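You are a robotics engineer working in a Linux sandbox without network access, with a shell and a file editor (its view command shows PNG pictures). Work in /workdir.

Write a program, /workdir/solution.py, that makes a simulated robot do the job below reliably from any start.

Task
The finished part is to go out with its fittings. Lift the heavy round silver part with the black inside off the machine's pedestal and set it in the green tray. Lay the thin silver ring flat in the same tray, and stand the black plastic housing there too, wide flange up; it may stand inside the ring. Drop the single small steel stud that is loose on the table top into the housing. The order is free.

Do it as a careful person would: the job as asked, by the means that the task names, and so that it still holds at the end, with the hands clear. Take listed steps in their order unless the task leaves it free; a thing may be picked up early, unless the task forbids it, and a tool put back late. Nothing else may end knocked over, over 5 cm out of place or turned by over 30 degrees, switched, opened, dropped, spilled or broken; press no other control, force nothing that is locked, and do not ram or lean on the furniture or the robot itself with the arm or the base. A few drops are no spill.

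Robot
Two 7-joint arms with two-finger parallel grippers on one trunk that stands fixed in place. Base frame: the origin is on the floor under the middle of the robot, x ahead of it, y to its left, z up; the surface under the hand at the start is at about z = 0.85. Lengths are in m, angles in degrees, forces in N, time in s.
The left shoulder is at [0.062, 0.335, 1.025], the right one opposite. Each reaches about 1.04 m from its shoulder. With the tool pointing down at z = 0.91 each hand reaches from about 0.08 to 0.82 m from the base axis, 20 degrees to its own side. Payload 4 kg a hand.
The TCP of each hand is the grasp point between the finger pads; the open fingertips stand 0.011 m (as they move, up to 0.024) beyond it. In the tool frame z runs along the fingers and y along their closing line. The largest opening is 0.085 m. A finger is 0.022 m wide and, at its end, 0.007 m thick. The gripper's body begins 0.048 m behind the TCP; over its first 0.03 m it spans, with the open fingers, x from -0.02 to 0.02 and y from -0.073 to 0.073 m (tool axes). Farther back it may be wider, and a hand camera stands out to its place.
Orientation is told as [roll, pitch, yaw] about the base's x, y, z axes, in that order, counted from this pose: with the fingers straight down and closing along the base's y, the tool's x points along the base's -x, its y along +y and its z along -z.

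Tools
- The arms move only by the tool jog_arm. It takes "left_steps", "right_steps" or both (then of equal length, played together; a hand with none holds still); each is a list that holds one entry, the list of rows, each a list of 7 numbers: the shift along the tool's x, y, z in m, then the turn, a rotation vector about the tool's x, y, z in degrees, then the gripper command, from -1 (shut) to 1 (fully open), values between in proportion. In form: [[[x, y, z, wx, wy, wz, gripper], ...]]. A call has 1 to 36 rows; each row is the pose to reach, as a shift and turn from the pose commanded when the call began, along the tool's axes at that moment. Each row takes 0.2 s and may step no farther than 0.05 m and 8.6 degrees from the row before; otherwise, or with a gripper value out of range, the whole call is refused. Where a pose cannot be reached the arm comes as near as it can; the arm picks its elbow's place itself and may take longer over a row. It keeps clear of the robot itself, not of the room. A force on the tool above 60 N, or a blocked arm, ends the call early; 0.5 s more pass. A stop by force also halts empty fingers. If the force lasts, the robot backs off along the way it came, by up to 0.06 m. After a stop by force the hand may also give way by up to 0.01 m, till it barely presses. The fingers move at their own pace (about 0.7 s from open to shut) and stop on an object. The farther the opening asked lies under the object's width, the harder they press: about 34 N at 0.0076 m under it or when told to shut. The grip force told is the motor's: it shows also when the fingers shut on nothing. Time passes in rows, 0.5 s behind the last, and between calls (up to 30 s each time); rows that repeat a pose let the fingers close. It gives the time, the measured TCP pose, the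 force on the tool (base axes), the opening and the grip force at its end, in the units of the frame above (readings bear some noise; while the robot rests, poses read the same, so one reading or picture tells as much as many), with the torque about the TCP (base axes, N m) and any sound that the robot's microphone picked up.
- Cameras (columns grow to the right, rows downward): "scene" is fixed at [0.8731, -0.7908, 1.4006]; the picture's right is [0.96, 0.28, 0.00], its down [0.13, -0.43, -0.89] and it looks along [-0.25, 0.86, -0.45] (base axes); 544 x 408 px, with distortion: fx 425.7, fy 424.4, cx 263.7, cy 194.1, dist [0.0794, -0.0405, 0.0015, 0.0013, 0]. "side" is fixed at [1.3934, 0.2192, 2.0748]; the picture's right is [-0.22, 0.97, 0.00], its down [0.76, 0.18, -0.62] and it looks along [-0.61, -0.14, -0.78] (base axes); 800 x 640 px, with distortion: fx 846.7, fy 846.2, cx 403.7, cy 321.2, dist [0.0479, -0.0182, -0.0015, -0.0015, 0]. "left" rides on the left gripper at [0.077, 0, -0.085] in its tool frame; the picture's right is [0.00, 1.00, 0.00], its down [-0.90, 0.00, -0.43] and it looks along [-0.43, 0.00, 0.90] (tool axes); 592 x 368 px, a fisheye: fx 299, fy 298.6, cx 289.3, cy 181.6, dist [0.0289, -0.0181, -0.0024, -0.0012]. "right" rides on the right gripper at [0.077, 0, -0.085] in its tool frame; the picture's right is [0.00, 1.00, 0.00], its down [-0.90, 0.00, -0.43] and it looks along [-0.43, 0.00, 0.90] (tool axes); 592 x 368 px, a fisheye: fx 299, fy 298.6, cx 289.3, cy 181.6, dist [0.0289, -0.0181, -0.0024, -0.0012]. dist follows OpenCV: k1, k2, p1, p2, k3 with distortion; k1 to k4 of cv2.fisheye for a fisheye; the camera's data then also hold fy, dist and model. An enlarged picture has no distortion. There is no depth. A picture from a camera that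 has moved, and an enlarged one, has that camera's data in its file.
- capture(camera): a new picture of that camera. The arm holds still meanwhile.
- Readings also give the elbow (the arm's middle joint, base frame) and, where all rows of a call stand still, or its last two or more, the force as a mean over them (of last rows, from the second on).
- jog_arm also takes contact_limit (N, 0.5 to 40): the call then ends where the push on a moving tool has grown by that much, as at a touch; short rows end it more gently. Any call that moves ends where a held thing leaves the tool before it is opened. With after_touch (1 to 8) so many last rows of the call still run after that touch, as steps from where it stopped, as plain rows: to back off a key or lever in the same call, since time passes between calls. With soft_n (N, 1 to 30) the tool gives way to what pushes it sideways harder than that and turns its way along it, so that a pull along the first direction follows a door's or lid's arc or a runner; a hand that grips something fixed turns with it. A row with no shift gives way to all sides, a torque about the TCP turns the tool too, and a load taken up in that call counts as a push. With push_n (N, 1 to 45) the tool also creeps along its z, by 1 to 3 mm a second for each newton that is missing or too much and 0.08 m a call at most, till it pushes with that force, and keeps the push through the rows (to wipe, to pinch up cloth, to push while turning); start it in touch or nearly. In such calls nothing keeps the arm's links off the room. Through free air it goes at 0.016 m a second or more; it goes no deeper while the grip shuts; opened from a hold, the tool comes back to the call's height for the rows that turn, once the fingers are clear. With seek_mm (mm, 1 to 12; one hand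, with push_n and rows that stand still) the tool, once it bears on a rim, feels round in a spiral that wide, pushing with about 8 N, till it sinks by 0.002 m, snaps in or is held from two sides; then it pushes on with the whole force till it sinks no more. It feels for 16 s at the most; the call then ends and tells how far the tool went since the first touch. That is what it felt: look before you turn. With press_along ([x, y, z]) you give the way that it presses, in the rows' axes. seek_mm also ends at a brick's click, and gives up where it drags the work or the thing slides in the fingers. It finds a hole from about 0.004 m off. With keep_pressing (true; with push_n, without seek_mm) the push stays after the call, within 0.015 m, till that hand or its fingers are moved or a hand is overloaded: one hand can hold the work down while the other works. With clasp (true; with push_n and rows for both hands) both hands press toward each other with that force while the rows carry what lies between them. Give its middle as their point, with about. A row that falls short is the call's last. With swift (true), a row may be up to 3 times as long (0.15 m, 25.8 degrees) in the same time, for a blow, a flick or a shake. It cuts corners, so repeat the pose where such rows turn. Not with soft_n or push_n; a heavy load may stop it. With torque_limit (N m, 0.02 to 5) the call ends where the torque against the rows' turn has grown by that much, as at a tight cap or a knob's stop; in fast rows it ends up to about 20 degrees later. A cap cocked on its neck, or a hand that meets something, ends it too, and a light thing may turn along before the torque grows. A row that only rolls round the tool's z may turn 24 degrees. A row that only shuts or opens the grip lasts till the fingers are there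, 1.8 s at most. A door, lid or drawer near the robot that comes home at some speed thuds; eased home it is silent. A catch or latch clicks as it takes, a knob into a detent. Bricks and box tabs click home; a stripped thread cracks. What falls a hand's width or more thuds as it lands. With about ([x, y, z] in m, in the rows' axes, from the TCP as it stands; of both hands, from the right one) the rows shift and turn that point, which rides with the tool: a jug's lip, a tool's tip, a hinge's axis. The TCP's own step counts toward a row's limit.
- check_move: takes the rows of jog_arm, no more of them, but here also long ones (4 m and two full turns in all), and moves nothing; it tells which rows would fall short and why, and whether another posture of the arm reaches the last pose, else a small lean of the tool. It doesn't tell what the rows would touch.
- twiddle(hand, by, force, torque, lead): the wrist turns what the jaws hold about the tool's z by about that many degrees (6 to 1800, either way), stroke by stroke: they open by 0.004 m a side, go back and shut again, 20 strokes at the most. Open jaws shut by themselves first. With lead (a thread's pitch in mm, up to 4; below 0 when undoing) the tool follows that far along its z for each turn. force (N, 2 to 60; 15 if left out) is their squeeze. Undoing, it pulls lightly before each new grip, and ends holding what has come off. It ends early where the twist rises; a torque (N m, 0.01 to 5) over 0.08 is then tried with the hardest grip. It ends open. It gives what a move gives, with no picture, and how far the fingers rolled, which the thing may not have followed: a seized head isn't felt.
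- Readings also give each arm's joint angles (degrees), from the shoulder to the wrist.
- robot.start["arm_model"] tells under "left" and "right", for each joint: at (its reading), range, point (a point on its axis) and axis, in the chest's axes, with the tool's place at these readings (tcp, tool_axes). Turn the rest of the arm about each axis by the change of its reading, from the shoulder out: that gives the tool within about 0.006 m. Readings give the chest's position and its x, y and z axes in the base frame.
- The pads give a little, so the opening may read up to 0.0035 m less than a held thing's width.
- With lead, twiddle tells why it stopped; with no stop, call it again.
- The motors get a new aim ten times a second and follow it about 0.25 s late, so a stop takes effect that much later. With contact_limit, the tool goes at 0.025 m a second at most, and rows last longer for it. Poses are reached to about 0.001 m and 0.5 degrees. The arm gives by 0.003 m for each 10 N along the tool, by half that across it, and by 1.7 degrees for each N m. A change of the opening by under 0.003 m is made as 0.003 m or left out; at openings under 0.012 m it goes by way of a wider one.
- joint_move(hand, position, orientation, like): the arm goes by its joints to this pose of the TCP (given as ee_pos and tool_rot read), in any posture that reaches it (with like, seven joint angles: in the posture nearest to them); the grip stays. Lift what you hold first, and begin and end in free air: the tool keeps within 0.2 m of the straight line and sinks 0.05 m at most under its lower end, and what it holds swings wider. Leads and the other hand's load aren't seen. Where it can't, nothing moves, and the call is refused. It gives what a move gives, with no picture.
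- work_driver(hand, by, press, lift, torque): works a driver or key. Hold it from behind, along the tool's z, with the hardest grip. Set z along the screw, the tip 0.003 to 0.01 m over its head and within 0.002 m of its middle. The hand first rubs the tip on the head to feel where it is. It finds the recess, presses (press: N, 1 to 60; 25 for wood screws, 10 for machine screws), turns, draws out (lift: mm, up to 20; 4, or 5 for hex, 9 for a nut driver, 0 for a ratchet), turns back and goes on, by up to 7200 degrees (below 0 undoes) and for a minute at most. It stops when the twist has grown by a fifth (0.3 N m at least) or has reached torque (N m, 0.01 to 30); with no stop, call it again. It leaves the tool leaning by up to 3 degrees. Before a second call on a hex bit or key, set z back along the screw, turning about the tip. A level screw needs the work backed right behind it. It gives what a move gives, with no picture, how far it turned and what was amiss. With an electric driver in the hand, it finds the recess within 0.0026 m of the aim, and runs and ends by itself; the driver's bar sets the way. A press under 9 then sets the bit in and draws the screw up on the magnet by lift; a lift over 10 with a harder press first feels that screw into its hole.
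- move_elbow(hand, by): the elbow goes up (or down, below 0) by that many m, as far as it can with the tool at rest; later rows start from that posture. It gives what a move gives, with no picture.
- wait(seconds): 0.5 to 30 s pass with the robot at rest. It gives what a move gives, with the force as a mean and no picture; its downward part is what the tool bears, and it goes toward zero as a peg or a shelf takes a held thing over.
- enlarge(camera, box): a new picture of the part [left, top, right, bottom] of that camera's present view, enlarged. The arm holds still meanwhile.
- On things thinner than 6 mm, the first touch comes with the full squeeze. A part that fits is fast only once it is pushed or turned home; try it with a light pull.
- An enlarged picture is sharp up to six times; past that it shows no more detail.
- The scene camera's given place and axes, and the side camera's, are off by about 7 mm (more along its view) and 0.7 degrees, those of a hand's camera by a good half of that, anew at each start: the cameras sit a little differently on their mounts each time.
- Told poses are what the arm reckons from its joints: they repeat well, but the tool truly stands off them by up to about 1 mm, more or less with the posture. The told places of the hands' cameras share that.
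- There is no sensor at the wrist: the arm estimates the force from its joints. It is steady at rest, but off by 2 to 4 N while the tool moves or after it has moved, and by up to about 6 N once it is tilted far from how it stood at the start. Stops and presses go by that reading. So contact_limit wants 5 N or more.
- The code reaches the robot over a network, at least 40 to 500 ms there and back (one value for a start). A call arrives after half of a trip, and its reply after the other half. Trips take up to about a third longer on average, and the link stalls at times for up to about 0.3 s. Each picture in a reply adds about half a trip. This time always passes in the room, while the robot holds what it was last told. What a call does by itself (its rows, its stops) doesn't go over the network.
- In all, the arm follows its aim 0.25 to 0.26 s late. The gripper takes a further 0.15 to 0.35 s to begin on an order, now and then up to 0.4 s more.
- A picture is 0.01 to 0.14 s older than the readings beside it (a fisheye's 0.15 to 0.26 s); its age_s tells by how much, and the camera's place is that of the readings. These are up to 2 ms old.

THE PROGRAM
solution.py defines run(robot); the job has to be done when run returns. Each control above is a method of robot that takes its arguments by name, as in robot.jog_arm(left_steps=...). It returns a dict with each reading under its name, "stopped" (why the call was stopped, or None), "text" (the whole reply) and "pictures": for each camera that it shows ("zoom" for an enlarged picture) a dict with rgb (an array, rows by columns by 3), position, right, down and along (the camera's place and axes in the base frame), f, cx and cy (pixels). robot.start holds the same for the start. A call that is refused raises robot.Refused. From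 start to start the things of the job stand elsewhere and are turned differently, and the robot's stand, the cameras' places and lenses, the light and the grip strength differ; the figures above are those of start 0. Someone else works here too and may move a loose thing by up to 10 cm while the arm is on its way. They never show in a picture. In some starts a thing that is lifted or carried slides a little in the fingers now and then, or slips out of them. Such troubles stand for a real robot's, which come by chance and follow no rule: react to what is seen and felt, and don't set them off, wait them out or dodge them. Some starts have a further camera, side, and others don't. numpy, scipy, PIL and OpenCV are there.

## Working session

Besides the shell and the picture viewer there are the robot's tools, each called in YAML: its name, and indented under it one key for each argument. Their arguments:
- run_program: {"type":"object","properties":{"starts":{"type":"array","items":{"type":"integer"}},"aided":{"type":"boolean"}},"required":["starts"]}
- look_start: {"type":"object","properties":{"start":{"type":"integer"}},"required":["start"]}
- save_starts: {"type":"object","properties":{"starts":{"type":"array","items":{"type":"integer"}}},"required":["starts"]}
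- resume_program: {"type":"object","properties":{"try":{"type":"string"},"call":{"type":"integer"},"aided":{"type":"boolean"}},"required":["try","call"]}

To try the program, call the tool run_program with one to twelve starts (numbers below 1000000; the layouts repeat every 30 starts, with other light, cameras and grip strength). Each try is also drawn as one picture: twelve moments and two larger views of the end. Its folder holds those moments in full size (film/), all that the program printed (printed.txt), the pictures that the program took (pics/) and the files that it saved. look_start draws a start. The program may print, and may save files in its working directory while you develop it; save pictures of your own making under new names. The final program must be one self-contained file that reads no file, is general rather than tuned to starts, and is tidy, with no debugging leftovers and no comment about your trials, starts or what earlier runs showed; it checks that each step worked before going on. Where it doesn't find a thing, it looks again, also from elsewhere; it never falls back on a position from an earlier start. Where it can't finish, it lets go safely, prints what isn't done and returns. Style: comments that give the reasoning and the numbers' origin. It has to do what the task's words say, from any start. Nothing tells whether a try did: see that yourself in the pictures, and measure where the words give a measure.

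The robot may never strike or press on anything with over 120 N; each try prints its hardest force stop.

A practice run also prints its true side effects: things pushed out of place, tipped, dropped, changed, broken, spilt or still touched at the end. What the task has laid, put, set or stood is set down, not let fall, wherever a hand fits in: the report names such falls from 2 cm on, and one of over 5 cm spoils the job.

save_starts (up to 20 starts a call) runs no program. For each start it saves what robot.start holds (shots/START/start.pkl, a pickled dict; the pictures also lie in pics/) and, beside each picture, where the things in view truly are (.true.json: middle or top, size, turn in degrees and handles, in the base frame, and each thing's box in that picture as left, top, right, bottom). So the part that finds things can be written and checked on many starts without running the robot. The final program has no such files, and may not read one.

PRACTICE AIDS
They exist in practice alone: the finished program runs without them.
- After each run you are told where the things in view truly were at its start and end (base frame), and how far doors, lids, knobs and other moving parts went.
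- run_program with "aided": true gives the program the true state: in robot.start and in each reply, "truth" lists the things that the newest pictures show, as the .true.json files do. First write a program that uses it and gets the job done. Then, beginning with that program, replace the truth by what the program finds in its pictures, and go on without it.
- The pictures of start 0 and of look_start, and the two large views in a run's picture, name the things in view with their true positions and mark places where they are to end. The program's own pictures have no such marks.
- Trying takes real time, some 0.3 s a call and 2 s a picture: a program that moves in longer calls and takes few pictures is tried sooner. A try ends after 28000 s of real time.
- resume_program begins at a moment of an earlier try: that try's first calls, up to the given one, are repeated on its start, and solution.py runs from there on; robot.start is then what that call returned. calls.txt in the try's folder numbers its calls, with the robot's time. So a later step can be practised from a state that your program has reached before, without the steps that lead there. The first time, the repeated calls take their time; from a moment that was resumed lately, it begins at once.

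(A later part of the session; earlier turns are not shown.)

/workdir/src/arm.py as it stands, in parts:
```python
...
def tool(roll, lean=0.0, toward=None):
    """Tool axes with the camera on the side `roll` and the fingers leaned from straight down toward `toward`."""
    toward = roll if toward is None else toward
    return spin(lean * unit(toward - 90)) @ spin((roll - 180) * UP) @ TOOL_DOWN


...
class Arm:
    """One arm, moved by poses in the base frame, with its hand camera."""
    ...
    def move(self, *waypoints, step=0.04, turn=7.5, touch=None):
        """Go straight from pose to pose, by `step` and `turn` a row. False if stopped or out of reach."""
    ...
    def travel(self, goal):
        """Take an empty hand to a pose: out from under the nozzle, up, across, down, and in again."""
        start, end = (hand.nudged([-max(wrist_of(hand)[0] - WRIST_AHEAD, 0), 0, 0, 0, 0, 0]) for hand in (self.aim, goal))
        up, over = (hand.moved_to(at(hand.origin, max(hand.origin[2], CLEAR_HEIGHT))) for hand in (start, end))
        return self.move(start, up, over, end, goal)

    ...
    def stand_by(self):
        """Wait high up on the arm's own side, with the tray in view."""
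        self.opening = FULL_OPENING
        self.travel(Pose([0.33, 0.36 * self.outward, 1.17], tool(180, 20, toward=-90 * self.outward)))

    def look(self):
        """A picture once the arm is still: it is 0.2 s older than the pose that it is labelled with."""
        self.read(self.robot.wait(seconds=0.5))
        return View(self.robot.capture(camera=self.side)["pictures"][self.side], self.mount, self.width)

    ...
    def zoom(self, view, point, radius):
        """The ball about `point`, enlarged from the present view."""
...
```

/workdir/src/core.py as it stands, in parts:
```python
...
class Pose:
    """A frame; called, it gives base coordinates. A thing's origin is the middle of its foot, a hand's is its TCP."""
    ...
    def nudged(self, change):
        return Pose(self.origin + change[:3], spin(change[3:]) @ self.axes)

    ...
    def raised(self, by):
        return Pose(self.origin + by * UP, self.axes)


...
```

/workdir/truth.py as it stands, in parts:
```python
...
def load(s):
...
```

```bash
cd /workdir && ls runs/019_start4 runs/019_start4/pics | head -120; cat runs/019_start4/printed.txt; cat shots/4/pics/000_side.true.json | head -c 6000
```

```text
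runs/019_start4:
calls.txt
film
film.png
pics
printed.txt
solution.py

runs/019_start4/pics:
000_left.json
000_left.png
000_right.json
000_right.png
000_scene.json
000_scene.png
000_side.json
000_side.png
005_left.json
005_left.png
008_left.json
008_left.png
012_left.json
012_left.png
017_left.json
017_left.png
021_left.json
021_left.png
025_left.json
025_left.png
032_right.json
032_right.png
035_right.json
035_right.png
039_right.json
039_right.png
042_right.json
042_right.png
046_right.json
046_right.png
047_zoom.json
047_zoom.png
051_right.json
051_right.png
052_zoom.json
052_zoom.png
054_left.json
054_left.png
059_right.json
059_right.png
071_right.json
071_right.png
075_right.json
075_right.png
076_zoom.json
076_zoom.png
079_right.json
079_right.png
080_zoom.json
080_zoom.png
084_right.json
084_right.png
087_right.json
087_right.png
088_zoom.json
088_zoom.png
092_right.json
092_right.png
093_zoom.json
093_zoom.png
095_left.json
095_left.png
100_right.json
100_right.png
105_right.json
105_right.png
109_right.json
109_right.png
110_zoom.json
110_zoom.png
113_right.json
113_right.png
114_zoom.json
114_zoom.png
118_right.json
118_right.png
121_right.json
121_right.png
122_zoom.json
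122_zoom.png
126_right.json
126_right.png
127_zoom.json
127_zoom.png
130_right.json
130_right.png
133_right.json
133_right.png
134_zoom.json
134_zoom.png
138_right.json
138_right.png
139_zoom.json
139_zoom.png
141_left.json
141_left.png
146_right.json
146_right.png
158_right.json
158_right.png
161_right.json
161_right.png
162_zoom.json
162_zoom.png
165_right.json
165_right.png
166_zoom.json
166_zoom.png
169_left.json
169_left.png
173_right.json
  15.6 calibrated green tray: [ 0.4082 -0.0002  0.85  ] t0.0 y89.5 [ 0.0049  0.0007 -0.0084  0.0851  0.8062 -0.0764] 0.45 | true [0.408,0.000,0.862] t0 y-90.0
  32.7 calibrated green tray: [ 0.4085 -0.0002  0.85  ] t0.0 y90.1 [ 0.001  -0.0004 -0.0088  0.2201  0.2223  0.3489] 1.0 | true [0.408,0.000,0.862] t0 y-90.0
  53.2 calibrated green tray: [ 0.4071 -0.0008  0.85  ] t0.0 y90.6 [ 0.0015 -0.0002  0.006   0.315  -0.0481  1.0783] 1.0 | true [0.408,0.000,0.862] t0 y-90.0
  56.4 sighting ring: [ 0.6436 -0.0751  0.8534] t2.1 y76.2 [0.8  0.29 0.13] | true [0.647,-0.072,0.865] t0 y-7.0
  66.1 measured ring: [ 0.6443 -0.0737  0.851 ] t1.6 y-5.8 0.5625 | true [0.647,-0.072,0.865] t0 y-7.0
  68.0 watch green tray: [0.4081 0.0042 0.85  ] t0.0 y90.1 | true [0.408,0.000,0.862] t0 y-90.0
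  76.1 unmoved ring: [ 0.6443 -0.0724  0.85  ] t0.0 y-5.8 0.56 0.0016 | true [0.647,-0.072,0.865] t0 y-7.0
  80.5   #50 r [ 0.5723 -0.094   0.8767] [-11.6, 0.0, -73.7] w0.008 g40.7 F[-1.2, 0.9, -0.2]   
  81.8   #51 r [ 0.5723 -0.0907  0.9095] [-11.7, -0.1, -73.5] w0.008 g40.6 F[3.8, 6.1, -10.6]   
  84.5   #52 r [ 0.5259 -0.112   0.9142] [-1.2, -6.1, -47.3] w0.0072 g40.7 F[0.0, -8.0, -2.5] stopped in row 11 (right hand): the arm was blocked; the commanded pose is now the measure  
  94.5 sighting ring: [ 0.5872 -0.0693  0.8515] t2.8 y14.0 [0.86 0.25 0.28] | true [0.588,-0.069,0.865] t0 y14.0
 103.9 measured ring: [ 0.5869 -0.0699  0.8497] t2.8 y14.6 0.5312 | true [0.588,-0.069,0.865] t0 y14.0
 108.7 sighting ring: [ 0.5861 -0.0679  0.8518] t1.0 y13.9 [0.86 0.25 0.25] | true [0.588,-0.069,0.865] t0 y14.0
 116.1 measured ring: [ 0.5869 -0.0696  0.8499] t2.2 y14.6 0.6146 | true [0.588,-0.069,0.865] t0 y14.0
 117.9 watch green tray: [ 0.3997 -0.0009  0.85  ] t0.0 y88.3 | true [0.399,-0.001,0.862] t0 y-92.0
 126.1 unmoved ring: [ 0.5855 -0.069   0.85  ] t0.0 y14.6 0.39 0.0014 | true [0.588,-0.069,0.865] t0 y14.0
 133.9 sighting ring: [ 0.587  -0.0694  0.8518] t1.2 y14.0 [0.86 0.22 0.22] | true [0.588,-0.069,0.865] t0 y14.0
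 143.3 measured ring: [ 0.5865 -0.0699  0.8498] t1.1 y14.5 0.4167 | true [0.588,-0.069,0.865] t0 y14.0
 148.3 sighting ring: [ 0.586  -0.0679  0.8526] t1.3 y13.9 [0.82 0.19 0.21] | true [0.588,-0.069,0.865] t0 y14.0
 155.7 measured ring: [ 0.5867 -0.07    0.8494] t0.8 y14.5 0.4479 | true [0.588,-0.069,0.865] t0 y14.0
 158.8 sighting ring: [ 0.5858 -0.0716  0.8528] t2.3 y-76.1 [0.81 0.38 0.16] | true [0.588,-0.069,0.865] t0 y14.0
 168.2 measured ring: [ 0.5867 -0.0701  0.8498] t1.8 y14.5 0.5625 | true [0.588,-0.069,0.865] t0 y14.0
 170.0 watch green tray: [0.3998 0.0041 0.85  ] t0.0 y88.3 | true [0.399,-0.001,0.862] t0 y-92.0
 178.1 unmoved ring: [ 0.5858 -0.0683  0.85  ] t0.0 y14.5 0.45 0.0019 | true [0.588,-0.069,0.865] t0 y14.0
 182.5   #124 r [ 0.5264 -0.111   0.8761] [-11.6, 0.2, -52.7] w0.0087 g41.1 F[1.1, -4.2, 2.5]   
 183.7   #125 r [ 0.5273 -0.1105  0.907 ] [-11.8, 0.0, -52.4] w0.0103 g40.8 F[4.6, -0.1, -7.3]   
 185.6   #126 r [ 0.5238 -0.1097  0.9083] [-2.3, -6.9, -41.6] w0.0118 g41.0 F[9.0, -2.6, -5.5] stopped in row 6 (right hand): the arm was blocked; the commanded pose is now the measured  
 196.4 sighting ring: [ 0.5888 -0.0699  0.852 ] t0.8 y19.2 [0.84 0.23 0.32] | true [0.590,-0.069,0.865] t0 y19.0
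 205.7 measured ring: [ 0.5881 -0.0701  0.8501] t0.8 y19.0 0.7604 | true [0.590,-0.069,0.865] t0 y19.0
 207.3 watch green tray: [0.4    0.0041 0.85  ] t0.0 y88.3 | true [0.399,-0.001,0.862] t0 y-92.0
 215.4 unmoved ring: [ 0.587  -0.0696  0.85  ] t0.0 y19.0 0.47 0.0013 | true [0.590,-0.069,0.865] t0 y19.0
 219.8   #148 r [ 0.5289 -0.1134  0.8779] [-11.3, 0.1, -52.6] w0.0084 g40.8 F[7.6, 1.1, -0.9]   
 221.1   #149 r [ 0.5297 -0.1109  0.9105] [-11.4, -0.1, -52.7] w0.0103 g40.6 F[12.7, 3.7, -7.8]   
 222.8   #150 r [ 0.5251 -0.1095  0.9105] [-2.4, -5.9, -41.0] w0.0118 g41.0 F[5.9, -0.8, -3.8] stopped in row 6 (right hand): the arm was blocked; the commanded pose is now the measured  
 233.2 sighting ring: [ 0.5891 -0.07    0.852 ] t1.3 y19.7 [0.83 0.23 0.19] | true [0.590,-0.069,0.865] t0 y19.0
 242.6 measured ring: [ 0.5884 -0.0713  0.8499] t0.7 y20.0 0.3125 | true [0.590,-0.069,0.865] t0 y19.0
 247.6 sighting ring: [ 0.588  -0.0681  0.8529] t1.8 y19.7 [0.84 0.29 0.25] | true [0.590,-0.069,0.865] t0 y19.0
 255.0 measured ring: [ 0.5888 -0.0708  0.85  ] t0.8 y19.9 0.4375 | true [0.590,-0.069,0.865] t0 y19.0
 258.1 sighting ring: [ 0.5875 -0.0724  0.8524] t1.8 y20.0 [0.85 0.3  0.28] | true [0.590,-0.069,0.865] t0 y19.0
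 267.5 measured ring: [ 0.5883 -0.0709  0.8498] t0.3 y19.8 0.5521 | true [0.590,-0.069,0.865] t0 y19.0
 269.3 watch green tray: [0.3998 0.0041 0.85  ] t0.0 y88.2 | true [0.399,-0.001,0.862] t0 y-92.0
 277.5 unmoved ring: [ 0.5872 -0.0696  0.85  ] t0.0 y19.8 0.35 0.0016 | true [0.590,-0.069,0.865] t0 y19.0
Not done: the ring does not lie in the tray
{"time_s": 0.0, "things": [{"name": "round part", "centre": [0.93, -0.135, 0.992], "size": [0.157, 0.15, 0.06], "yaw": -90.0, "tilt": 0, "foot_top_z": [0.962, 1.022], "box": [118, 410, 232, 516]}, {"name": "outfeed tray", "top": [0.408, 0.0, 0.854], "size": [0.344, 0.184], "yaw": -90.0}, {"name": "bezel ring", "centre": [0.647, -0.072, 0.865], "size": [0.171, 0.168, 0.03], "yaw": -7.0, "tilt": 0, "foot_top_z": [0.85, 0.88], "box": [294, 366, 381, 448]}, {"name": "plastic housing", "centre": [0.345, 0.314, 0.9], "size": [0.161, 0.144, 0.1], "yaw": -172.0, "tilt": 0, "foot_top_z": [0.85, 0.95], "box": [560, 359, 642, 429]}, {"name": "spare stud", "centre": [0.3, -0.283, 0.86], "size": [0.014, 0.013, 0.02], "yaw": 157.0, "tilt": 0, "foot_top_z": [0.85, 0.869], "box": [368, 258, 374, 266]}, {"name": "outfeed tray", "centre": [0.408, 0.0, 0.862], "size": [0.36, 0.2, 0.024], "yaw": -90.0, "tilt": 0, "foot_top_z": [0.85, 0.874], "box": [346, 281, 538, 427]}]}
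```

```bash
cd /workdir && cat mont.py; python3 mont.py v/m.png 2 800 runs/019_start4/pics/047_zoom.png runs/019_start4/pics/052_zoom.png runs/019_start4/pics/076_zoom.png runs/019_start4/pics/080_zoom.png
```

```text
import sys
from PIL import Image, ImageDraw
# usage: mont.py out cols cellw files...
out,cols,cw=sys.argv[1],int(sys.argv[2]),int(sys.argv[3]); fs=sys.argv[4:]
ims=[Image.open(f).convert('RGB') for f in fs]
ims=[i.resize((cw,int(i.height*cw/i.width)),Image.LANCZOS) for i in ims]
rows=[ims[k:k+cols] for k in range(0,len(ims),cols)]
H=sum(max(i.height for i in r) for r in rows)
W=Image.new('RGB',(cols*cw,H)); y=0;n=0
for r in rows:
    for k,i in enumerate(r):
        W.paste(i,(k*cw,y)); ImageDraw.Draw(W).text((k*cw+3,y+3),'/'.join(fs[n].split('/')[-3::2]),fill=(255,255,0)); n+=1
    y+=max(i.height for i in r)
W.save(out)
```

View /workdir/v/m.png

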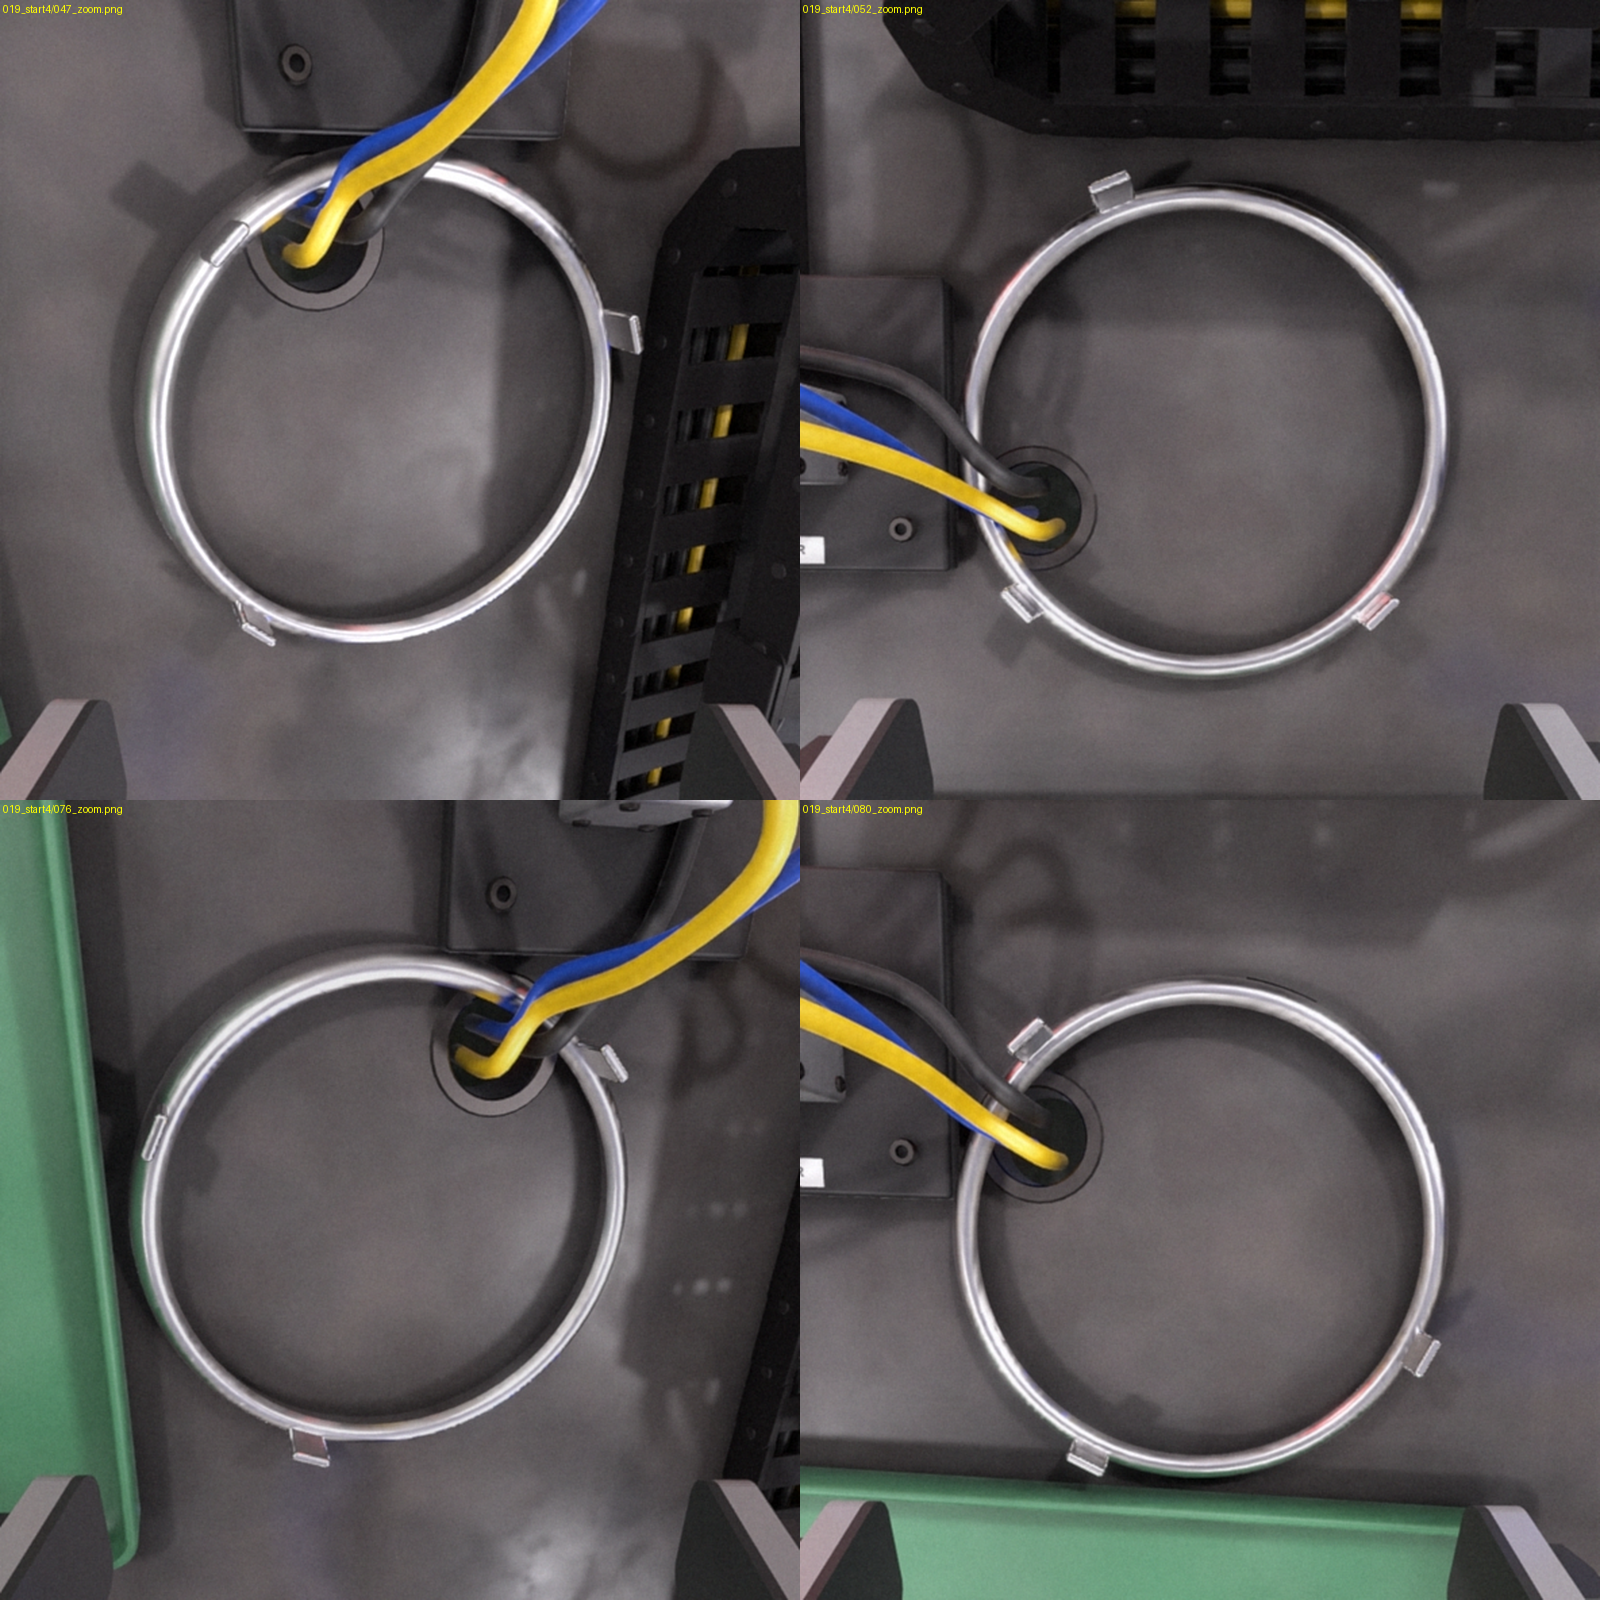

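```bash
cd /workdir && sed -n 44,56p runs/019_start4/calls.txt | cut -c1-200; cat > x1.py <<'EOF'

np.set_printoptions(precision=4,suppress=True,linewidth=220)
def run(robot):
    arm=Arm(robot,'right'); arm.opening=0
    def rep(tag):
        r=robot.wait(seconds=0.5); print(tag,r['right_ee_pos'],r['right_tool_rot'],r['right_grip_width'],r['right_force'],r['right_ft_torque'])
    rep('start')
    h0=arm.aim
    for k in range(12):
        ok=arm.move(arm.aim.nudged([0,-0.008,0,0,0,0]),step=0.004,touch=7)
        rep(f'y{k} {ok}')
        if not ok: break
    v=arm.look()
    robot.capture(camera='scene')
EOF
cat src/core.py src/vision.py src/arm.py x1.py > solution.py
```

```text
44 68.1 s capture
45 73.4 s jog_arm
46 75.0 s jog_arm
47 76.1 s wait
48 76.2 s capture
49 78.7 s jog_arm
50 80.5 s jog_arm
51 81.8 s jog_arm
52 84.5 s jog_arm
53 87.0 s jog_arm
54 88.4 s jog_arm
55 93.4 s jog_arm
56 94.5 s wait
```

resume_program:
  try: "019_start4"
  call: 63
  aided: true

```text
start 4: the program ran to its end; ended at 133 s after 28 calls; force stops 0; side effects: none; picture: runs/020_start4/film.png
truly, at the start (base frame, m): round part middle [0.93, -0.135, 0.992], turned -90.0 degrees; outfeed tray top [0.408, 0.0, 0.854], turned -90.0 degrees; bezel ring middle [0.647, -0.072, 0.865], turned -7.0 degrees; plastic housing middle [0.345, 0.314, 0.9], turned -172.0 degrees; spare stud middle [0.3, -0.283, 0.86], turned 157.0 degrees; outfeed tray middle [0.408, 0.0, 0.862], turned -90.0 degrees
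truly, at the end (base frame, m): round part middle [0.93, -0.135, 0.992], turned -90.0 degrees; outfeed tray top [0.399, -0.001, 0.854], turned -92.0 degrees; bezel ring middle [0.588, -0.069, 0.865], turned 14.0 degrees; plastic housing middle [0.345, 0.314, 0.9], turned -172.0 degrees; spare stud middle [0.3, -0.283, 0.86], turned 157.0 degrees; first chain link middle [0.774, -0.065, 0.933], turned to 1.5 degrees (shut -4.0, open 46.0); outfeed tray middle [0.399, -0.001, 0.862], turned -92.0 degrees; second chain link middle [0.774, -0.035, 0.933], turned to -1.7 degrees (shut -4.0, open 46.0); tenth chain link middle [0.774, -0.155, 0.861], turned to 0.0 degrees (shut -4.0, open 46.0); eleventh chain link middle [0.774, -0.185, 0.861], turned to -0.0 degrees (shut -4.0, open 46.0); ninth chain link middle [0.774, -0.125, 0.861], turned to 0.0 degrees (shut -4.0, open 46.0); twelfth chain link middle [0.774, -0.215, 0.861], turned to -0.0 degrees (shut -4.0, open 46.0); eighth chain link middle [0.774, -0.095, 0.861], turned to 0.0 degrees (shut -4.0, open 46.0); third chain link middle [0.774, -0.009, 0.923], turned to 44.4 degrees (shut -4.0, open 46.0); last chain link middle [0.774, -0.245, 0.861], turned to -0.0 degrees (shut -4.0, open 46.0); seventh chain link middle [0.774, -0.065, 0.861], turned to -0.0 degrees (shut -4.0, open 46.0)
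truly, parts that move: first chain link turns from -4 (shut) to 46 (open) degrees: 1.5 at the start, 1.5 to 1.5 on the way, 1.5 at the end; second chain link turns from -4 (shut) to 46 (open) degrees: -1.7 at the start, -1.7 to -1.7 on the way, -1.7 at the end; ninth chain link turns from -4 (shut) to 46 (open) degrees: 0 at the start, 0 to 0 on the way, 0 at the end; eighth chain link turns from -4 (shut) to 46 (open) degrees: 0 at the start, 0 to 0 on the way, 0 at the end; tenth chain link turns from -4 (shut) to 46 (open) degrees: 0 at the start, 0 to 0 on the way, 0 at the end; third chain link turns from -4 (shut) to 46 (open) degrees: 44.4 at the start, 44.4 to 44.4 on the way, 44.4 at the end; seventh chain link turns from -4 (shut) to 46 (open) degrees: -0 at the start, -0 to -0 on the way, -0 at the end; eleventh chain link turns from -4 (shut) to 46 (open) degrees: -0 at the start, -0 to -0 on the way, -0 at the end
start [0.547, -0.0636, 1.0207] [-0.5, 14.1, -178.8] 0.0851 [1.4, 0.5, 0.1] [-0.03, 0.24, 0.02]
y0 True [0.547, -0.0713, 1.0211] [-0.6, 14.1, -178.7] 0.0 [1.3, -0.1, -1.1] [0.1, 0.2, -0.01]
y1 True [0.547, -0.0793, 1.0207] [-0.6, 14.1, -178.7] 0.0 [-0.3, 0.9, -2.0] [-0.07, 0.05, -0.1]
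y2 True [0.5472, -0.087, 1.0202] [-0.6, 14.1, -178.7] 0.0 [0.1, 0.7, -1.9] [-0.05, 0.09, -0.04]
y3 True [0.5469, -0.0955, 1.0213] [-0.6, 14.1, -178.7] 0.0 [-0.4, 2.3, -1.8] [-0.2, 0.01, -0.1]
y4 True [0.5467, -0.1036, 1.0207] [-0.6, 14.1, -178.7] 0.0 [1.6, 0.3, -1.4] [0.04, 0.32, -0.04]
y5 True [0.5463, -0.1114, 1.0209] [-0.6, 14.1, -178.7] 0.0 [-0.7, 0.8, -1.7] [-0.01, -0.03, 0.01]
y6 True [0.5471, -0.1192, 1.0207] [-0.6, 14.1, -178.7] 0.0 [0.4, 0.5, -1.6] [0.05, 0.11, 0.03]
y7 True [0.5462, -0.1275, 1.0205] [-0.6, 14.1, -178.7] 0.0 [0.7, 0.1, -0.8] [0.06, 0.23, 0.0]
y8 True [0.547, -0.135, 1.0205] [-0.6, 14.1, -178.7] 0.0 [0.2, 1.8, -1.6] [-0.05, 0.12, -0.16]
y9 True [0.5469, -0.1433, 1.0204] [-0.6, 14.1, -178.7] 0.0 [0.3, 1.2, -0.6] [0.06, 0.14, -0.14]
y10 True [0.5464, -0.1512, 1.0204] [-0.6, 14.1, -178.7] 0.0 [2.2, 1.0, -0.6] [0.11, 0.38, -0.04]
y11 True [0.5466, -0.1599, 1.0208] [-0.6, 14.1, -178.7] 0.0 [1.5, 0.7, -0.4] [0.06, 0.32, -0.24]
```

resume_program:
  try: "019_start4"
  call: 50

```text
start 4: the program ran to its end; ended at 86 s after 6 calls; force stops 0; side effects: bezel is still touched; picture: runs/021_start4/film.png
truly, at the start (base frame, m): round part middle [0.93, -0.135, 0.992], turned -90.0 degrees; outfeed tray top [0.408, 0.0, 0.854], turned -90.0 degrees; bezel ring middle [0.647, -0.072, 0.865], turned -7.0 degrees; plastic housing middle [0.345, 0.314, 0.9], turned -172.0 degrees; spare stud middle [0.3, -0.283, 0.86], turned 157.0 degrees; outfeed tray middle [0.408, 0.0, 0.862], turned -90.0 degrees
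truly, at the end (base frame, m): round part middle [0.93, -0.135, 0.992], turned -90.0 degrees; outfeed tray top [0.408, 0.0, 0.854], turned -90.0 degrees; bezel ring middle [0.645, -0.074, 0.865], turned -8.0 degrees; plastic housing middle [0.345, 0.314, 0.9], turned -172.0 degrees; spare stud middle [0.3, -0.283, 0.86], turned 157.0 degrees; outfeed tray middle [0.408, 0.0, 0.862], turned -90.0 degrees; eighth chain link middle [0.774, -0.095, 0.861], turned to 0.0 degrees (shut -4.0, open 46.0); seventh chain link middle [0.774, -0.065, 0.861], turned to -0.0 degrees (shut -4.0, open 46.0); ninth chain link middle [0.774, -0.125, 0.861], turned to 0.0 degrees (shut -4.0, open 46.0); sixth chain link middle [0.774, -0.035, 0.861], turned to 44.5 degrees (shut -4.0, open 46.0); tenth chain link middle [0.774, -0.155, 0.861], turned to 0.0 degrees (shut -4.0, open 46.0); first chain link middle [0.774, -0.065, 0.933], turned to 1.5 degrees (shut -4.0, open 46.0); second chain link middle [0.774, -0.035, 0.933], turned to -1.7 degrees (shut -4.0, open 46.0); fifth chain link middle [0.774, -0.009, 0.872], turned to 45.6 degrees (shut -4.0, open 46.0); eleventh chain link middle [0.774, -0.185, 0.861], turned to -0.0 degrees (shut -4.0, open 46.0); third chain link middle [0.774, -0.009, 0.923], turned to 44.4 degrees (shut -4.0, open 46.0)
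truly, parts that move: first chain link turns from -4 (shut) to 46 (open) degrees: 1.5 at the start, 1.5 to 1.5 on the way, 1.5 at the end; second chain link turns from -4 (shut) to 46 (open) degrees: -1.7 at the start, -1.7 to -1.7 on the way, -1.7 at the end; ninth chain link turns from -4 (shut) to 46 (open) degrees: 0 at the start, 0 to 0 on the way, 0 at the end; eighth chain link turns from -4 (shut) to 46 (open) degrees: 0 at the start, 0 to 0 on the way, 0 at the end; tenth chain link turns from -4 (shut) to 46 (open) degrees: 0 at the start, 0 to 0 on the way, 0 at the end; third chain link turns from -4 (shut) to 46 (open) degrees: 44.4 at the start, 44.4 to 44.4 on the way, 44.4 at the end; seventh chain link turns from -4 (shut) to 46 (open) degrees: -0 at the start, -0 to -0 on the way, -0 at the end; eleventh chain link turns from -4 (shut) to 46 (open) degrees: -0 at the start, -0 to -0 on the way, -0 at the end
start [0.5721, -0.0941, 0.8767] [-11.6, 0.0, -73.7] 0.008 [-0.9, 1.0, -0.6] [0.22, 0.3, 0.06]
y0 False [0.5718, -0.0942, 0.8768] [-11.7, 0.3, -73.8] 0.008 [-1.6, -0.5, -0.5] [0.32, 0.42, 0.13]
```

```bash
cd /workdir && cat > x1.py <<'EOF'

np.set_printoptions(precision=4,suppress=True,linewidth=220)
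def run(robot):
    arm=Arm(robot,'right'); arm.opening=0
    def rep(tag):
        r=robot.wait(seconds=0.5); print(tag,r['right_ee_pos'],r['right_tool_rot'],r['right_grip_width'],r['right_force'],r['right_ft_torque']); return np.array(r['right_force'])
    rep('start')
    h0=arm.aim
    arm.move(arm.aim.raised(0.002)); rep('up')
    for k in range(14):
        ok=arm.move(arm.aim.nudged([0,-0.004,0,0,0,0]),step=0.002)
        F=rep(f'y{k} {ok}')
        if not ok or np.linalg.norm(F)>14: break
    v=arm.look()
    robot.capture(camera='scene')
    robot.enlarge(camera='side',box=[270,340,430,480])
EOF
cat src/core.py src/vision.py src/arm.py x1.py > solution.py
```

```text
(no output)
```

resume_program:
  try: "019_start4"
  call: 50

```text
start 4: the program ran to its end; ended at 94 s after 15 calls; force stops 0; side effects: bezel is still touched; picture: runs/022_start4/film.png
truly, at the start (base frame, m): round part middle [0.93, -0.135, 0.992], turned -90.0 degrees; outfeed tray top [0.408, 0.0, 0.854], turned -90.0 degrees; bezel ring middle [0.647, -0.072, 0.865], turned -7.0 degrees; plastic housing middle [0.345, 0.314, 0.9], turned -172.0 degrees; spare stud middle [0.3, -0.283, 0.86], turned 157.0 degrees; outfeed tray middle [0.408, 0.0, 0.862], turned -90.0 degrees
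truly, at the end (base frame, m): round part middle [0.93, -0.135, 0.992], turned -90.0 degrees; outfeed tray top [0.408, 0.0, 0.854], turned -90.0 degrees; bezel ring middle [0.642, -0.074, 0.866], turned -5.0 degrees; plastic housing middle [0.345, 0.314, 0.9], turned -172.0 degrees; spare stud middle [0.3, -0.283, 0.86], turned 157.0 degrees; outfeed tray middle [0.408, 0.0, 0.862], turned -90.0 degrees; eighth chain link middle [0.774, -0.095, 0.861], turned to 0.0 degrees (shut -4.0, open 46.0); ninth chain link middle [0.774, -0.125, 0.861], turned to 0.0 degrees (shut -4.0, open 46.0); seventh chain link middle [0.774, -0.065, 0.861], turned to -0.0 degrees (shut -4.0, open 46.0); tenth chain link middle [0.774, -0.155, 0.861], turned to 0.0 degrees (shut -4.0, open 46.0); first chain link middle [0.774, -0.065, 0.933], turned to 1.5 degrees (shut -4.0, open 46.0); sixth chain link middle [0.774, -0.035, 0.861], turned to 44.5 degrees (shut -4.0, open 46.0); second chain link middle [0.774, -0.035, 0.933], turned to -1.7 degrees (shut -4.0, open 46.0); eleventh chain link middle [0.774, -0.185, 0.861], turned to -0.0 degrees (shut -4.0, open 46.0); fifth chain link middle [0.774, -0.009, 0.872], turned to 45.6 degrees (shut -4.0, open 46.0); third chain link middle [0.774, -0.009, 0.923], turned to 44.4 degrees (shut -4.0, open 46.0)
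truly, parts that move: eighth chain link turns from -4 (shut) to 46 (open) degrees: 0 at the start, 0 to 0 on the way, 0 at the end; seventh chain link turns from -4 (shut) to 46 (open) degrees: -0 at the start, -0 to -0 on the way, -0 at the end; ninth chain link turns from -4 (shut) to 46 (open) degrees: 0 at the start, 0 to 0 on the way, 0 at the end; sixth chain link turns from -4 (shut) to 46 (open) degrees: 44.5 at the start, 44.5 to 44.5 on the way, 44.5 at the end; tenth chain link turns from -4 (shut) to 46 (open) degrees: 0 at the start, 0 to 0 on the way, 0 at the end; first chain link turns from -4 (shut) to 46 (open) degrees: 1.5 at the start, 1.5 to 1.5 on the way, 1.5 at the end; second chain link turns from -4 (shut) to 46 (open) degrees: -1.7 at the start, -1.7 to -1.7 on the way, -1.7 at the end; fifth chain link turns from -4 (shut) to 46 (open) degrees: 45.6 at the start, 45.6 to 45.6 on the way, 45.6 at the end
start [0.5721, -0.0941, 0.8767] [-11.6, 0.0, -73.7] 0.008 [-0.9, 1.0, -0.6] [0.22, 0.3, 0.06]
up [0.5723, -0.0942, 0.8767] [-11.7, 0.0, -73.7] 0.008 [-1.1, 1.1, -2.3] [0.3, 0.38, 0.03]
y0 True [0.5721, -0.0944, 0.8769] [-11.6, 0.0, -73.4] 0.008 [0.2, 4.8, -4.2] [0.25, 0.33, 0.13]
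y1 True [0.5715, -0.0956, 0.877] [-11.5, 0.3, -73.0] 0.008 [0.1, 8.9, -4.0] [0.25, 0.18, 0.24]
y2 True [0.5711, -0.0973, 0.8776] [-11.3, 0.5, -72.5] 0.008 [0.7, 12.0, -4.3] [0.3, 0.4, 0.35]
y3 True [0.5706, -0.0991, 0.8775] [-11.2, 0.8, -72.2] 0.0084 [1.2, 13.6, -4.1] [0.41, 0.51, 0.53]
```

```bash
cd /workdir && ls runs/022_start4/pics; python3 mont.py v/m.png 2 800 runs/022_start4/pics/*zoom.png runs/022_start4/pics/0[5-9]*_right.png
```

```text
079_right.json
079_right.png
080_scene.json
080_scene.png
081_zoom.json
081_zoom.png
```

View /workdir/v/m.png

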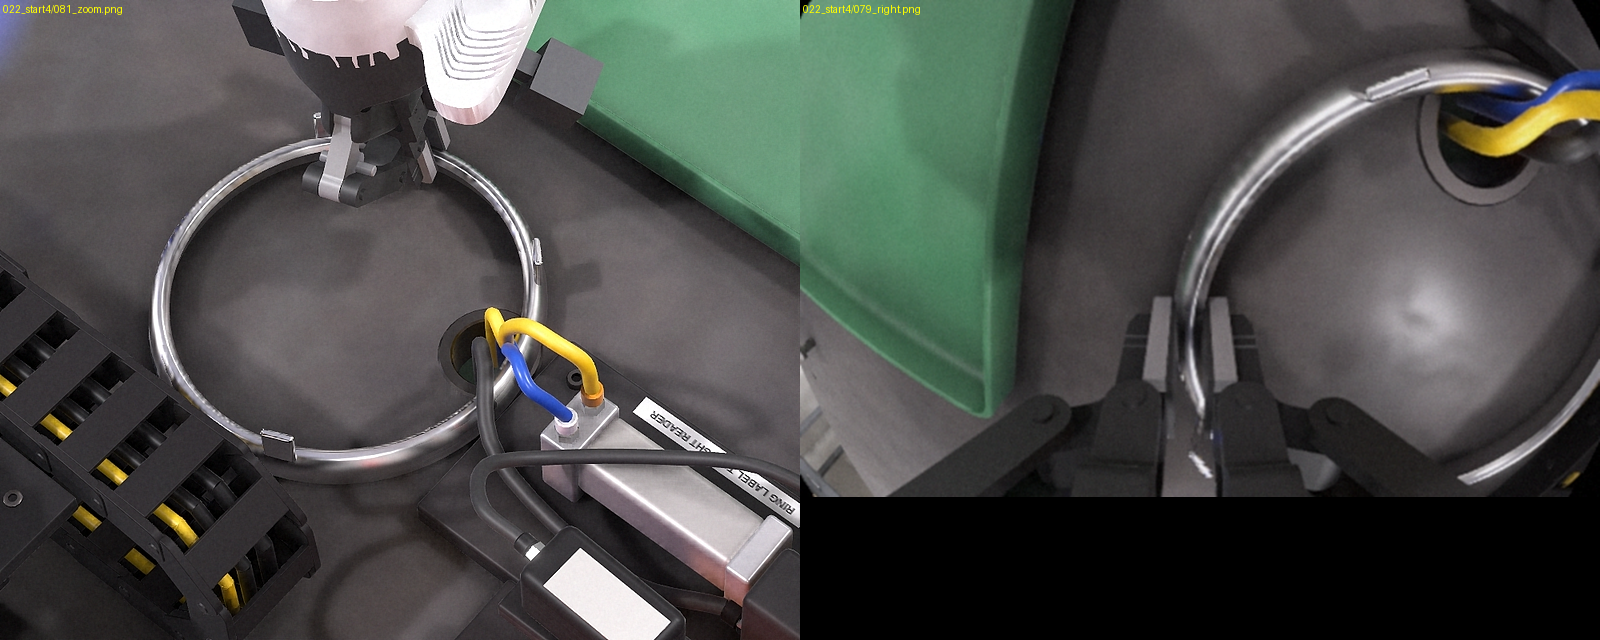

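```bash
cd /workdir && cat > t11.py <<'EOF'
import json,glob,numpy as np
R=[]
for s in range(30):
    T={}
    for f in glob.glob(f'shots/{s}/pics/*.true.json'):
        for t in json.load(open(f))['things']:
            if 'centre' in t: T[t['name']]=t
    p=T.get('round part',{}).get('centre'); r=T.get('bezel ring')
    tr=T['outfeed tray']['centre']; h=T.get('plastic housing',{}).get('centre'); st=T.get('spare stud',{}).get('centre')
    if p and r: R.append((round(r['centre'][1]-p[1],3),round(r['centre'][0]-p[0],3),s,r['yaw'],r['tilt'],r['foot_top_z'],p[:2],np.round(np.subtract(tr,p)[:2],3).tolist()))
    else: print(s,p,r)
for r in sorted(R): print(r)
EOF
python3 t11.py
```

```text
(-0.143, -0.419, 28, -88.0, 0, [0.85, 0.88], [0.98, -0.185], [-0.56, 0.186])
(-0.141, -0.353, 17, -94.0, 0, [0.85, 0.88], [0.93, -0.134], [-0.599, 0.134])
(-0.138, -0.373, 14, 91.0, 0, [0.85, 0.88], [0.93, -0.085], [-0.587, 0.135])
(-0.118, -0.295, 0, 176.0, 0, [0.85, 0.88], [0.93, -0.135], [-0.515, 0.135])
(-0.115, -0.302, 5, 175.0, 0, [0.85, 0.88], [0.93, -0.135], [-0.531, 0.135])
(-0.114, -0.29, 13, 176.0, 0, [0.85, 0.88], [0.93, -0.134], [-0.515, 0.134])
(-0.093, -0.331, 11, -88.0, 0, [0.85, 0.88], [0.93, -0.135], [-0.586, 0.135])
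(-0.081, -0.325, 16, 7.0, 0, [0.85, 0.88], [0.93, -0.134], [-0.605, 0.134])
(-0.078, -0.267, 22, 173.0, 0, [0.85, 0.88], [0.93, -0.135], [-0.62, 0.135])
(-0.077, -0.285, 2, -83.0, 0, [0.85, 0.88], [0.93, -0.085], [-0.509, 0.135])
(-0.071, -0.284, 9, 93.0, 0, [0.85, 0.88], [0.93, -0.185], [-0.501, 0.135])
(-0.058, -0.286, 21, 6.0, 0, [0.85, 0.88], [0.93, -0.135], [-0.5, 0.135])
(-0.047, -0.272, 29, 92.0, 0, [0.85, 0.88], [0.93, -0.135], [-0.504, 0.135])
(-0.032, -0.304, 20, 86.0, 0, [0.85, 0.88], [0.93, -0.085], [-0.508, 0.135])
(-0.03, -0.353, 10, -6.0, 0, [0.85, 0.88], [0.98, -0.085], [-0.621, 0.135])
(-0.025, -0.289, 15, 95.0, 0, [0.85, 0.88], [0.93, -0.085], [-0.608, 0.135])
(0.015, -0.298, 26, -90.0, 0, [0.85, 0.88], [0.93, -0.135], [-0.528, 0.135])
(0.015, -0.294, 8, -90.0, 0, [0.85, 0.88], [0.93, -0.135], [-0.524, 0.135])
(0.015, -0.294, 23, -90.0, 0, [0.85, 0.88], [0.93, -0.135], [-0.524, 0.135])
(0.015, -0.292, 6, -90.0, 0, [0.85, 0.88], [0.93, -0.085], [-0.522, 0.135])
(0.015, -0.288, 1, -90.0, 0, [0.85, 0.88], [0.93, -0.135], [-0.518, 0.135])
(0.015, -0.275, 24, -90.0, 0, [0.85, 0.88], [0.93, -0.135], [-0.505, 0.135])
(0.015, -0.265, 27, -90.0, 0, [0.85, 0.88], [0.93, -0.085], [-0.493, 0.135])
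(0.032, -0.382, 7, 6.0, 0, [0.85, 0.88], [0.93, -0.135], [-0.621, 0.135])
(0.033, -0.288, 3, 92.0, 0, [0.85, 0.88], [0.93, -0.185], [-0.511, 0.135])
(0.058, -0.308, 19, 6.0, 0, [0.85, 0.88], [0.98, -0.135], [-0.608, 0.135])
(0.059, -0.321, 25, 94.0, 0, [0.85, 0.88], [0.98, -0.085], [-0.627, 0.135])
(0.063, -0.33, 18, -90.0, 0, [0.85, 0.88], [0.98, -0.084], [-0.56, 0.183])
(0.063, -0.283, 4, -7.0, 0, [0.85, 0.88], [0.93, -0.135], [-0.522, 0.135])
(0.064, -0.297, 12, -84.0, 0, [0.85, 0.88], [0.93, -0.135], [-0.526, 0.135])
```

```bash
cd /workdir && cat > x2.py <<'EOF'

np.set_printoptions(precision=4,suppress=True,linewidth=220)
def run(robot):
    arm=Arm(robot,'right'); left=Arm(robot,'left'); left.stand_by()
    hole=np.array([0.62,-0.018,0.86])
    for az,lean,d in ((60,35,0.10),(10,35,0.10),(90,25,0.10)):
        axes=tool(az+180,lean,toward=az)   # camera on the near side, so it looks flatter than the fingers
        axes=tool((az+180)%360 if (az+180)%360<186 else az+180-360,lean,toward=az)
        h=Pose(hole-d*axes[:,2]+[0,0,0.0],axes)
        print(arm.travel(h),arm.hand.origin)
        v=arm.look(); z=arm.zoom(v,hole+[0,0.01,0.01],0.045)
    arm.stand_by()
    robot.enlarge(camera='scene',box=[190,130,300,220])
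EOF
cat src/core.py src/vision.py src/arm.py x2.py > solution.py; python3 - <<'EOF'
import json,numpy as np
c=json.load(open('/workdir/start0/pics/000_scene.json'))
p=np.array([0.62,-0.018,0.86])-c['position']; q=[p@np.array(c[k]) for k in('right','down','along')]
print(c['cx']+c['f']*q[0]/q[2],c['cy']+c['f']*q[1]/q[2])
EOF
```

```text
252.61744851584442 245.45859194337314
```

run_program:
  starts: [0]

```text
start 0: the program ran to its end; ended at 53 s after 22 calls; force stops 0; side effects: none; picture: runs/023_start0/film.png
truly, at the start (base frame, m): round part middle [0.93, -0.135, 0.992], turned -90.0 degrees; outfeed tray top [0.415, 0.0, 0.854], turned -90.0 degrees; bezel ring middle [0.635, -0.253, 0.865], turned 176.0 degrees; plastic housing middle [0.488, 0.345, 0.9], turned -15.0 degrees; spare stud middle [0.395, -0.335, 0.86], turned -17.0 degrees; outfeed tray middle [0.415, 0.0, 0.862], turned -90.0 degrees
truly, at the end (base frame, m): round part middle [0.93, -0.135, 0.992], turned -90.0 degrees; outfeed tray top [0.415, 0.0, 0.854], turned -90.0 degrees; bezel ring middle [0.635, -0.253, 0.865], turned 176.0 degrees; plastic housing middle [0.488, 0.345, 0.9], turned -15.0 degrees; spare stud middle [0.395, -0.335, 0.86], turned -17.0 degrees
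truly, parts that move: first chain link turns from -4 (shut) to 46 (open) degrees: 1.5 at the start, 1.5 to 1.5 on the way, 1.5 at the end; second chain link turns from -4 (shut) to 46 (open) degrees: -1.7 at the start, -1.7 to -1.7 on the way, -1.7 at the end; third chain link turns from -4 (shut) to 46 (open) degrees: 44.4 at the start, 44.4 to 44.4 on the way, 44.4 at the end; fourth chain link turns from -4 (shut) to 46 (open) degrees: 45.6 at the start, 45.6 to 45.6 on the way, 45.6 at the end; eighth chain link turns from -4 (shut) to 46 (open) degrees: 0 at the start, 0 to 0 on the way, 0 at the end; ninth chain link turns from -4 (shut) to 46 (open) degrees: 0 at the start, 0 to 0 on the way, 0 at the end; seventh chain link turns from -4 (shut) to 46 (open) degrees: -0 at the start, -0 to -0 on the way, -0 at the end; tenth chain link turns from -4 (shut) to 46 (open) degrees: 0 at the start, 0 to 0 on the way, 0 at the end
True [ 0.5907 -0.068   0.9414]
True [ 0.5627 -0.0275  0.9419]
True [ 0.6201 -0.0601  0.9496]
```

```bash
cd /workdir && python3 mont.py v/m.png 3 640 $(ls runs/023_start0/pics/*zoom.png | head -3)
```

```text
(no output)
```

View /workdir/v/m.png

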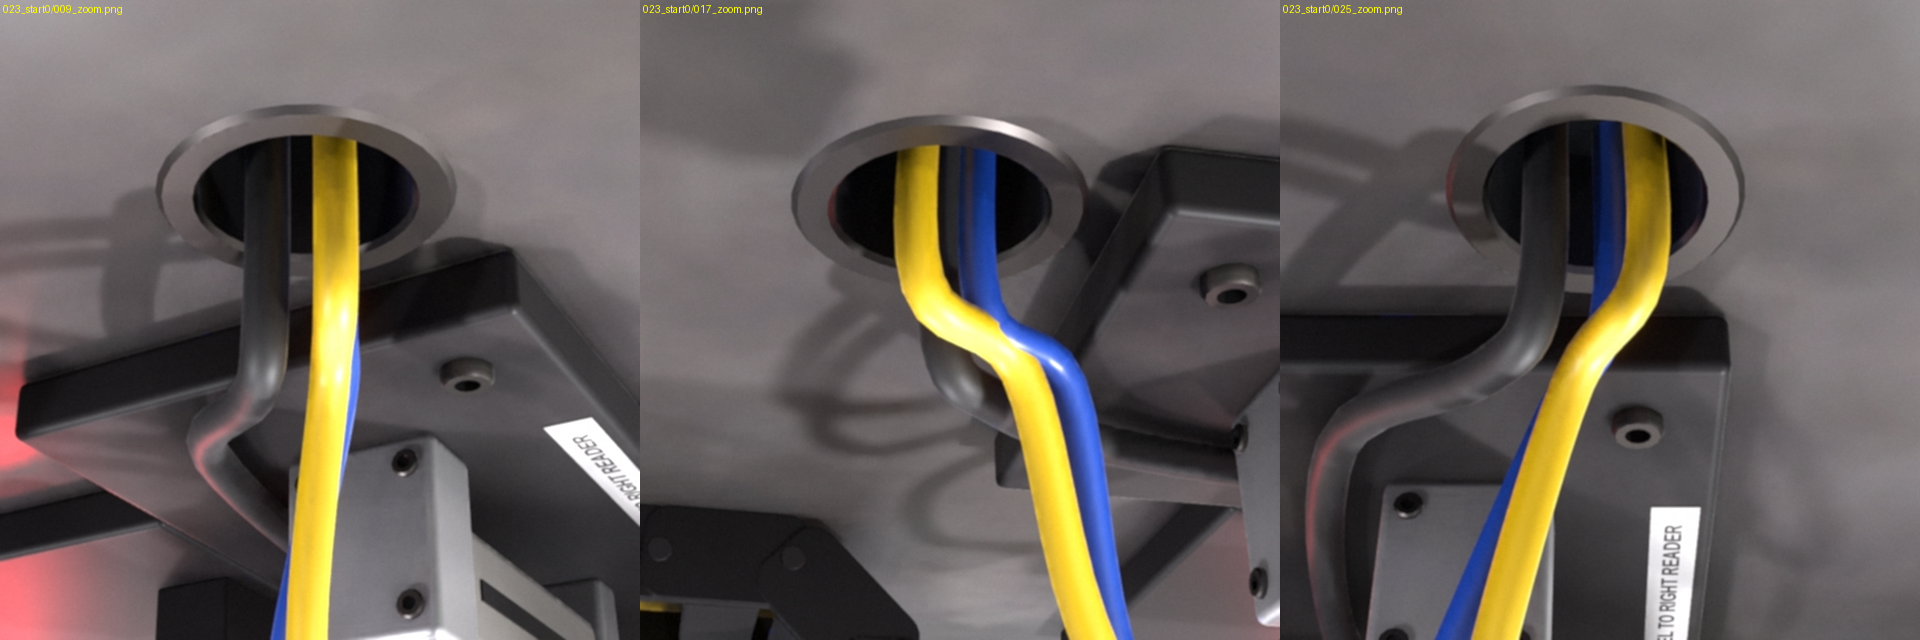

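```bash
cd /workdir && cat > x1.py <<'EOF'

np.set_printoptions(precision=4,suppress=True,linewidth=220)
def run(robot):
    arm=Arm(robot,'right'); arm.opening=0
    def rep(tag):
        r=robot.wait(seconds=0.5); print(tag,r['right_ee_pos'],r['right_tool_rot'],r['right_grip_width'],r['right_force'],r['right_ft_torque']); return np.array(r['right_force'])
    rep('start')
    arm.move(arm.aim.nudged([-0.004,0.006,0.003,0,0,0])); rep('up')
    for k in range(14):
        ok=arm.move(arm.aim.raised(0.005),step=0.002)
        F=rep(f'z{k} {ok}')
        if not ok or np.linalg.norm(F)>12: break
    v=arm.look()
    robot.enlarge(camera='side',box=[270,340,430,480])
    robot.enlarge(camera='scene',box=[200,200,320,300])
EOF
cat src/core.py src/vision.py src/arm.py x1.py > solution.py
```

```text
(no output)
```

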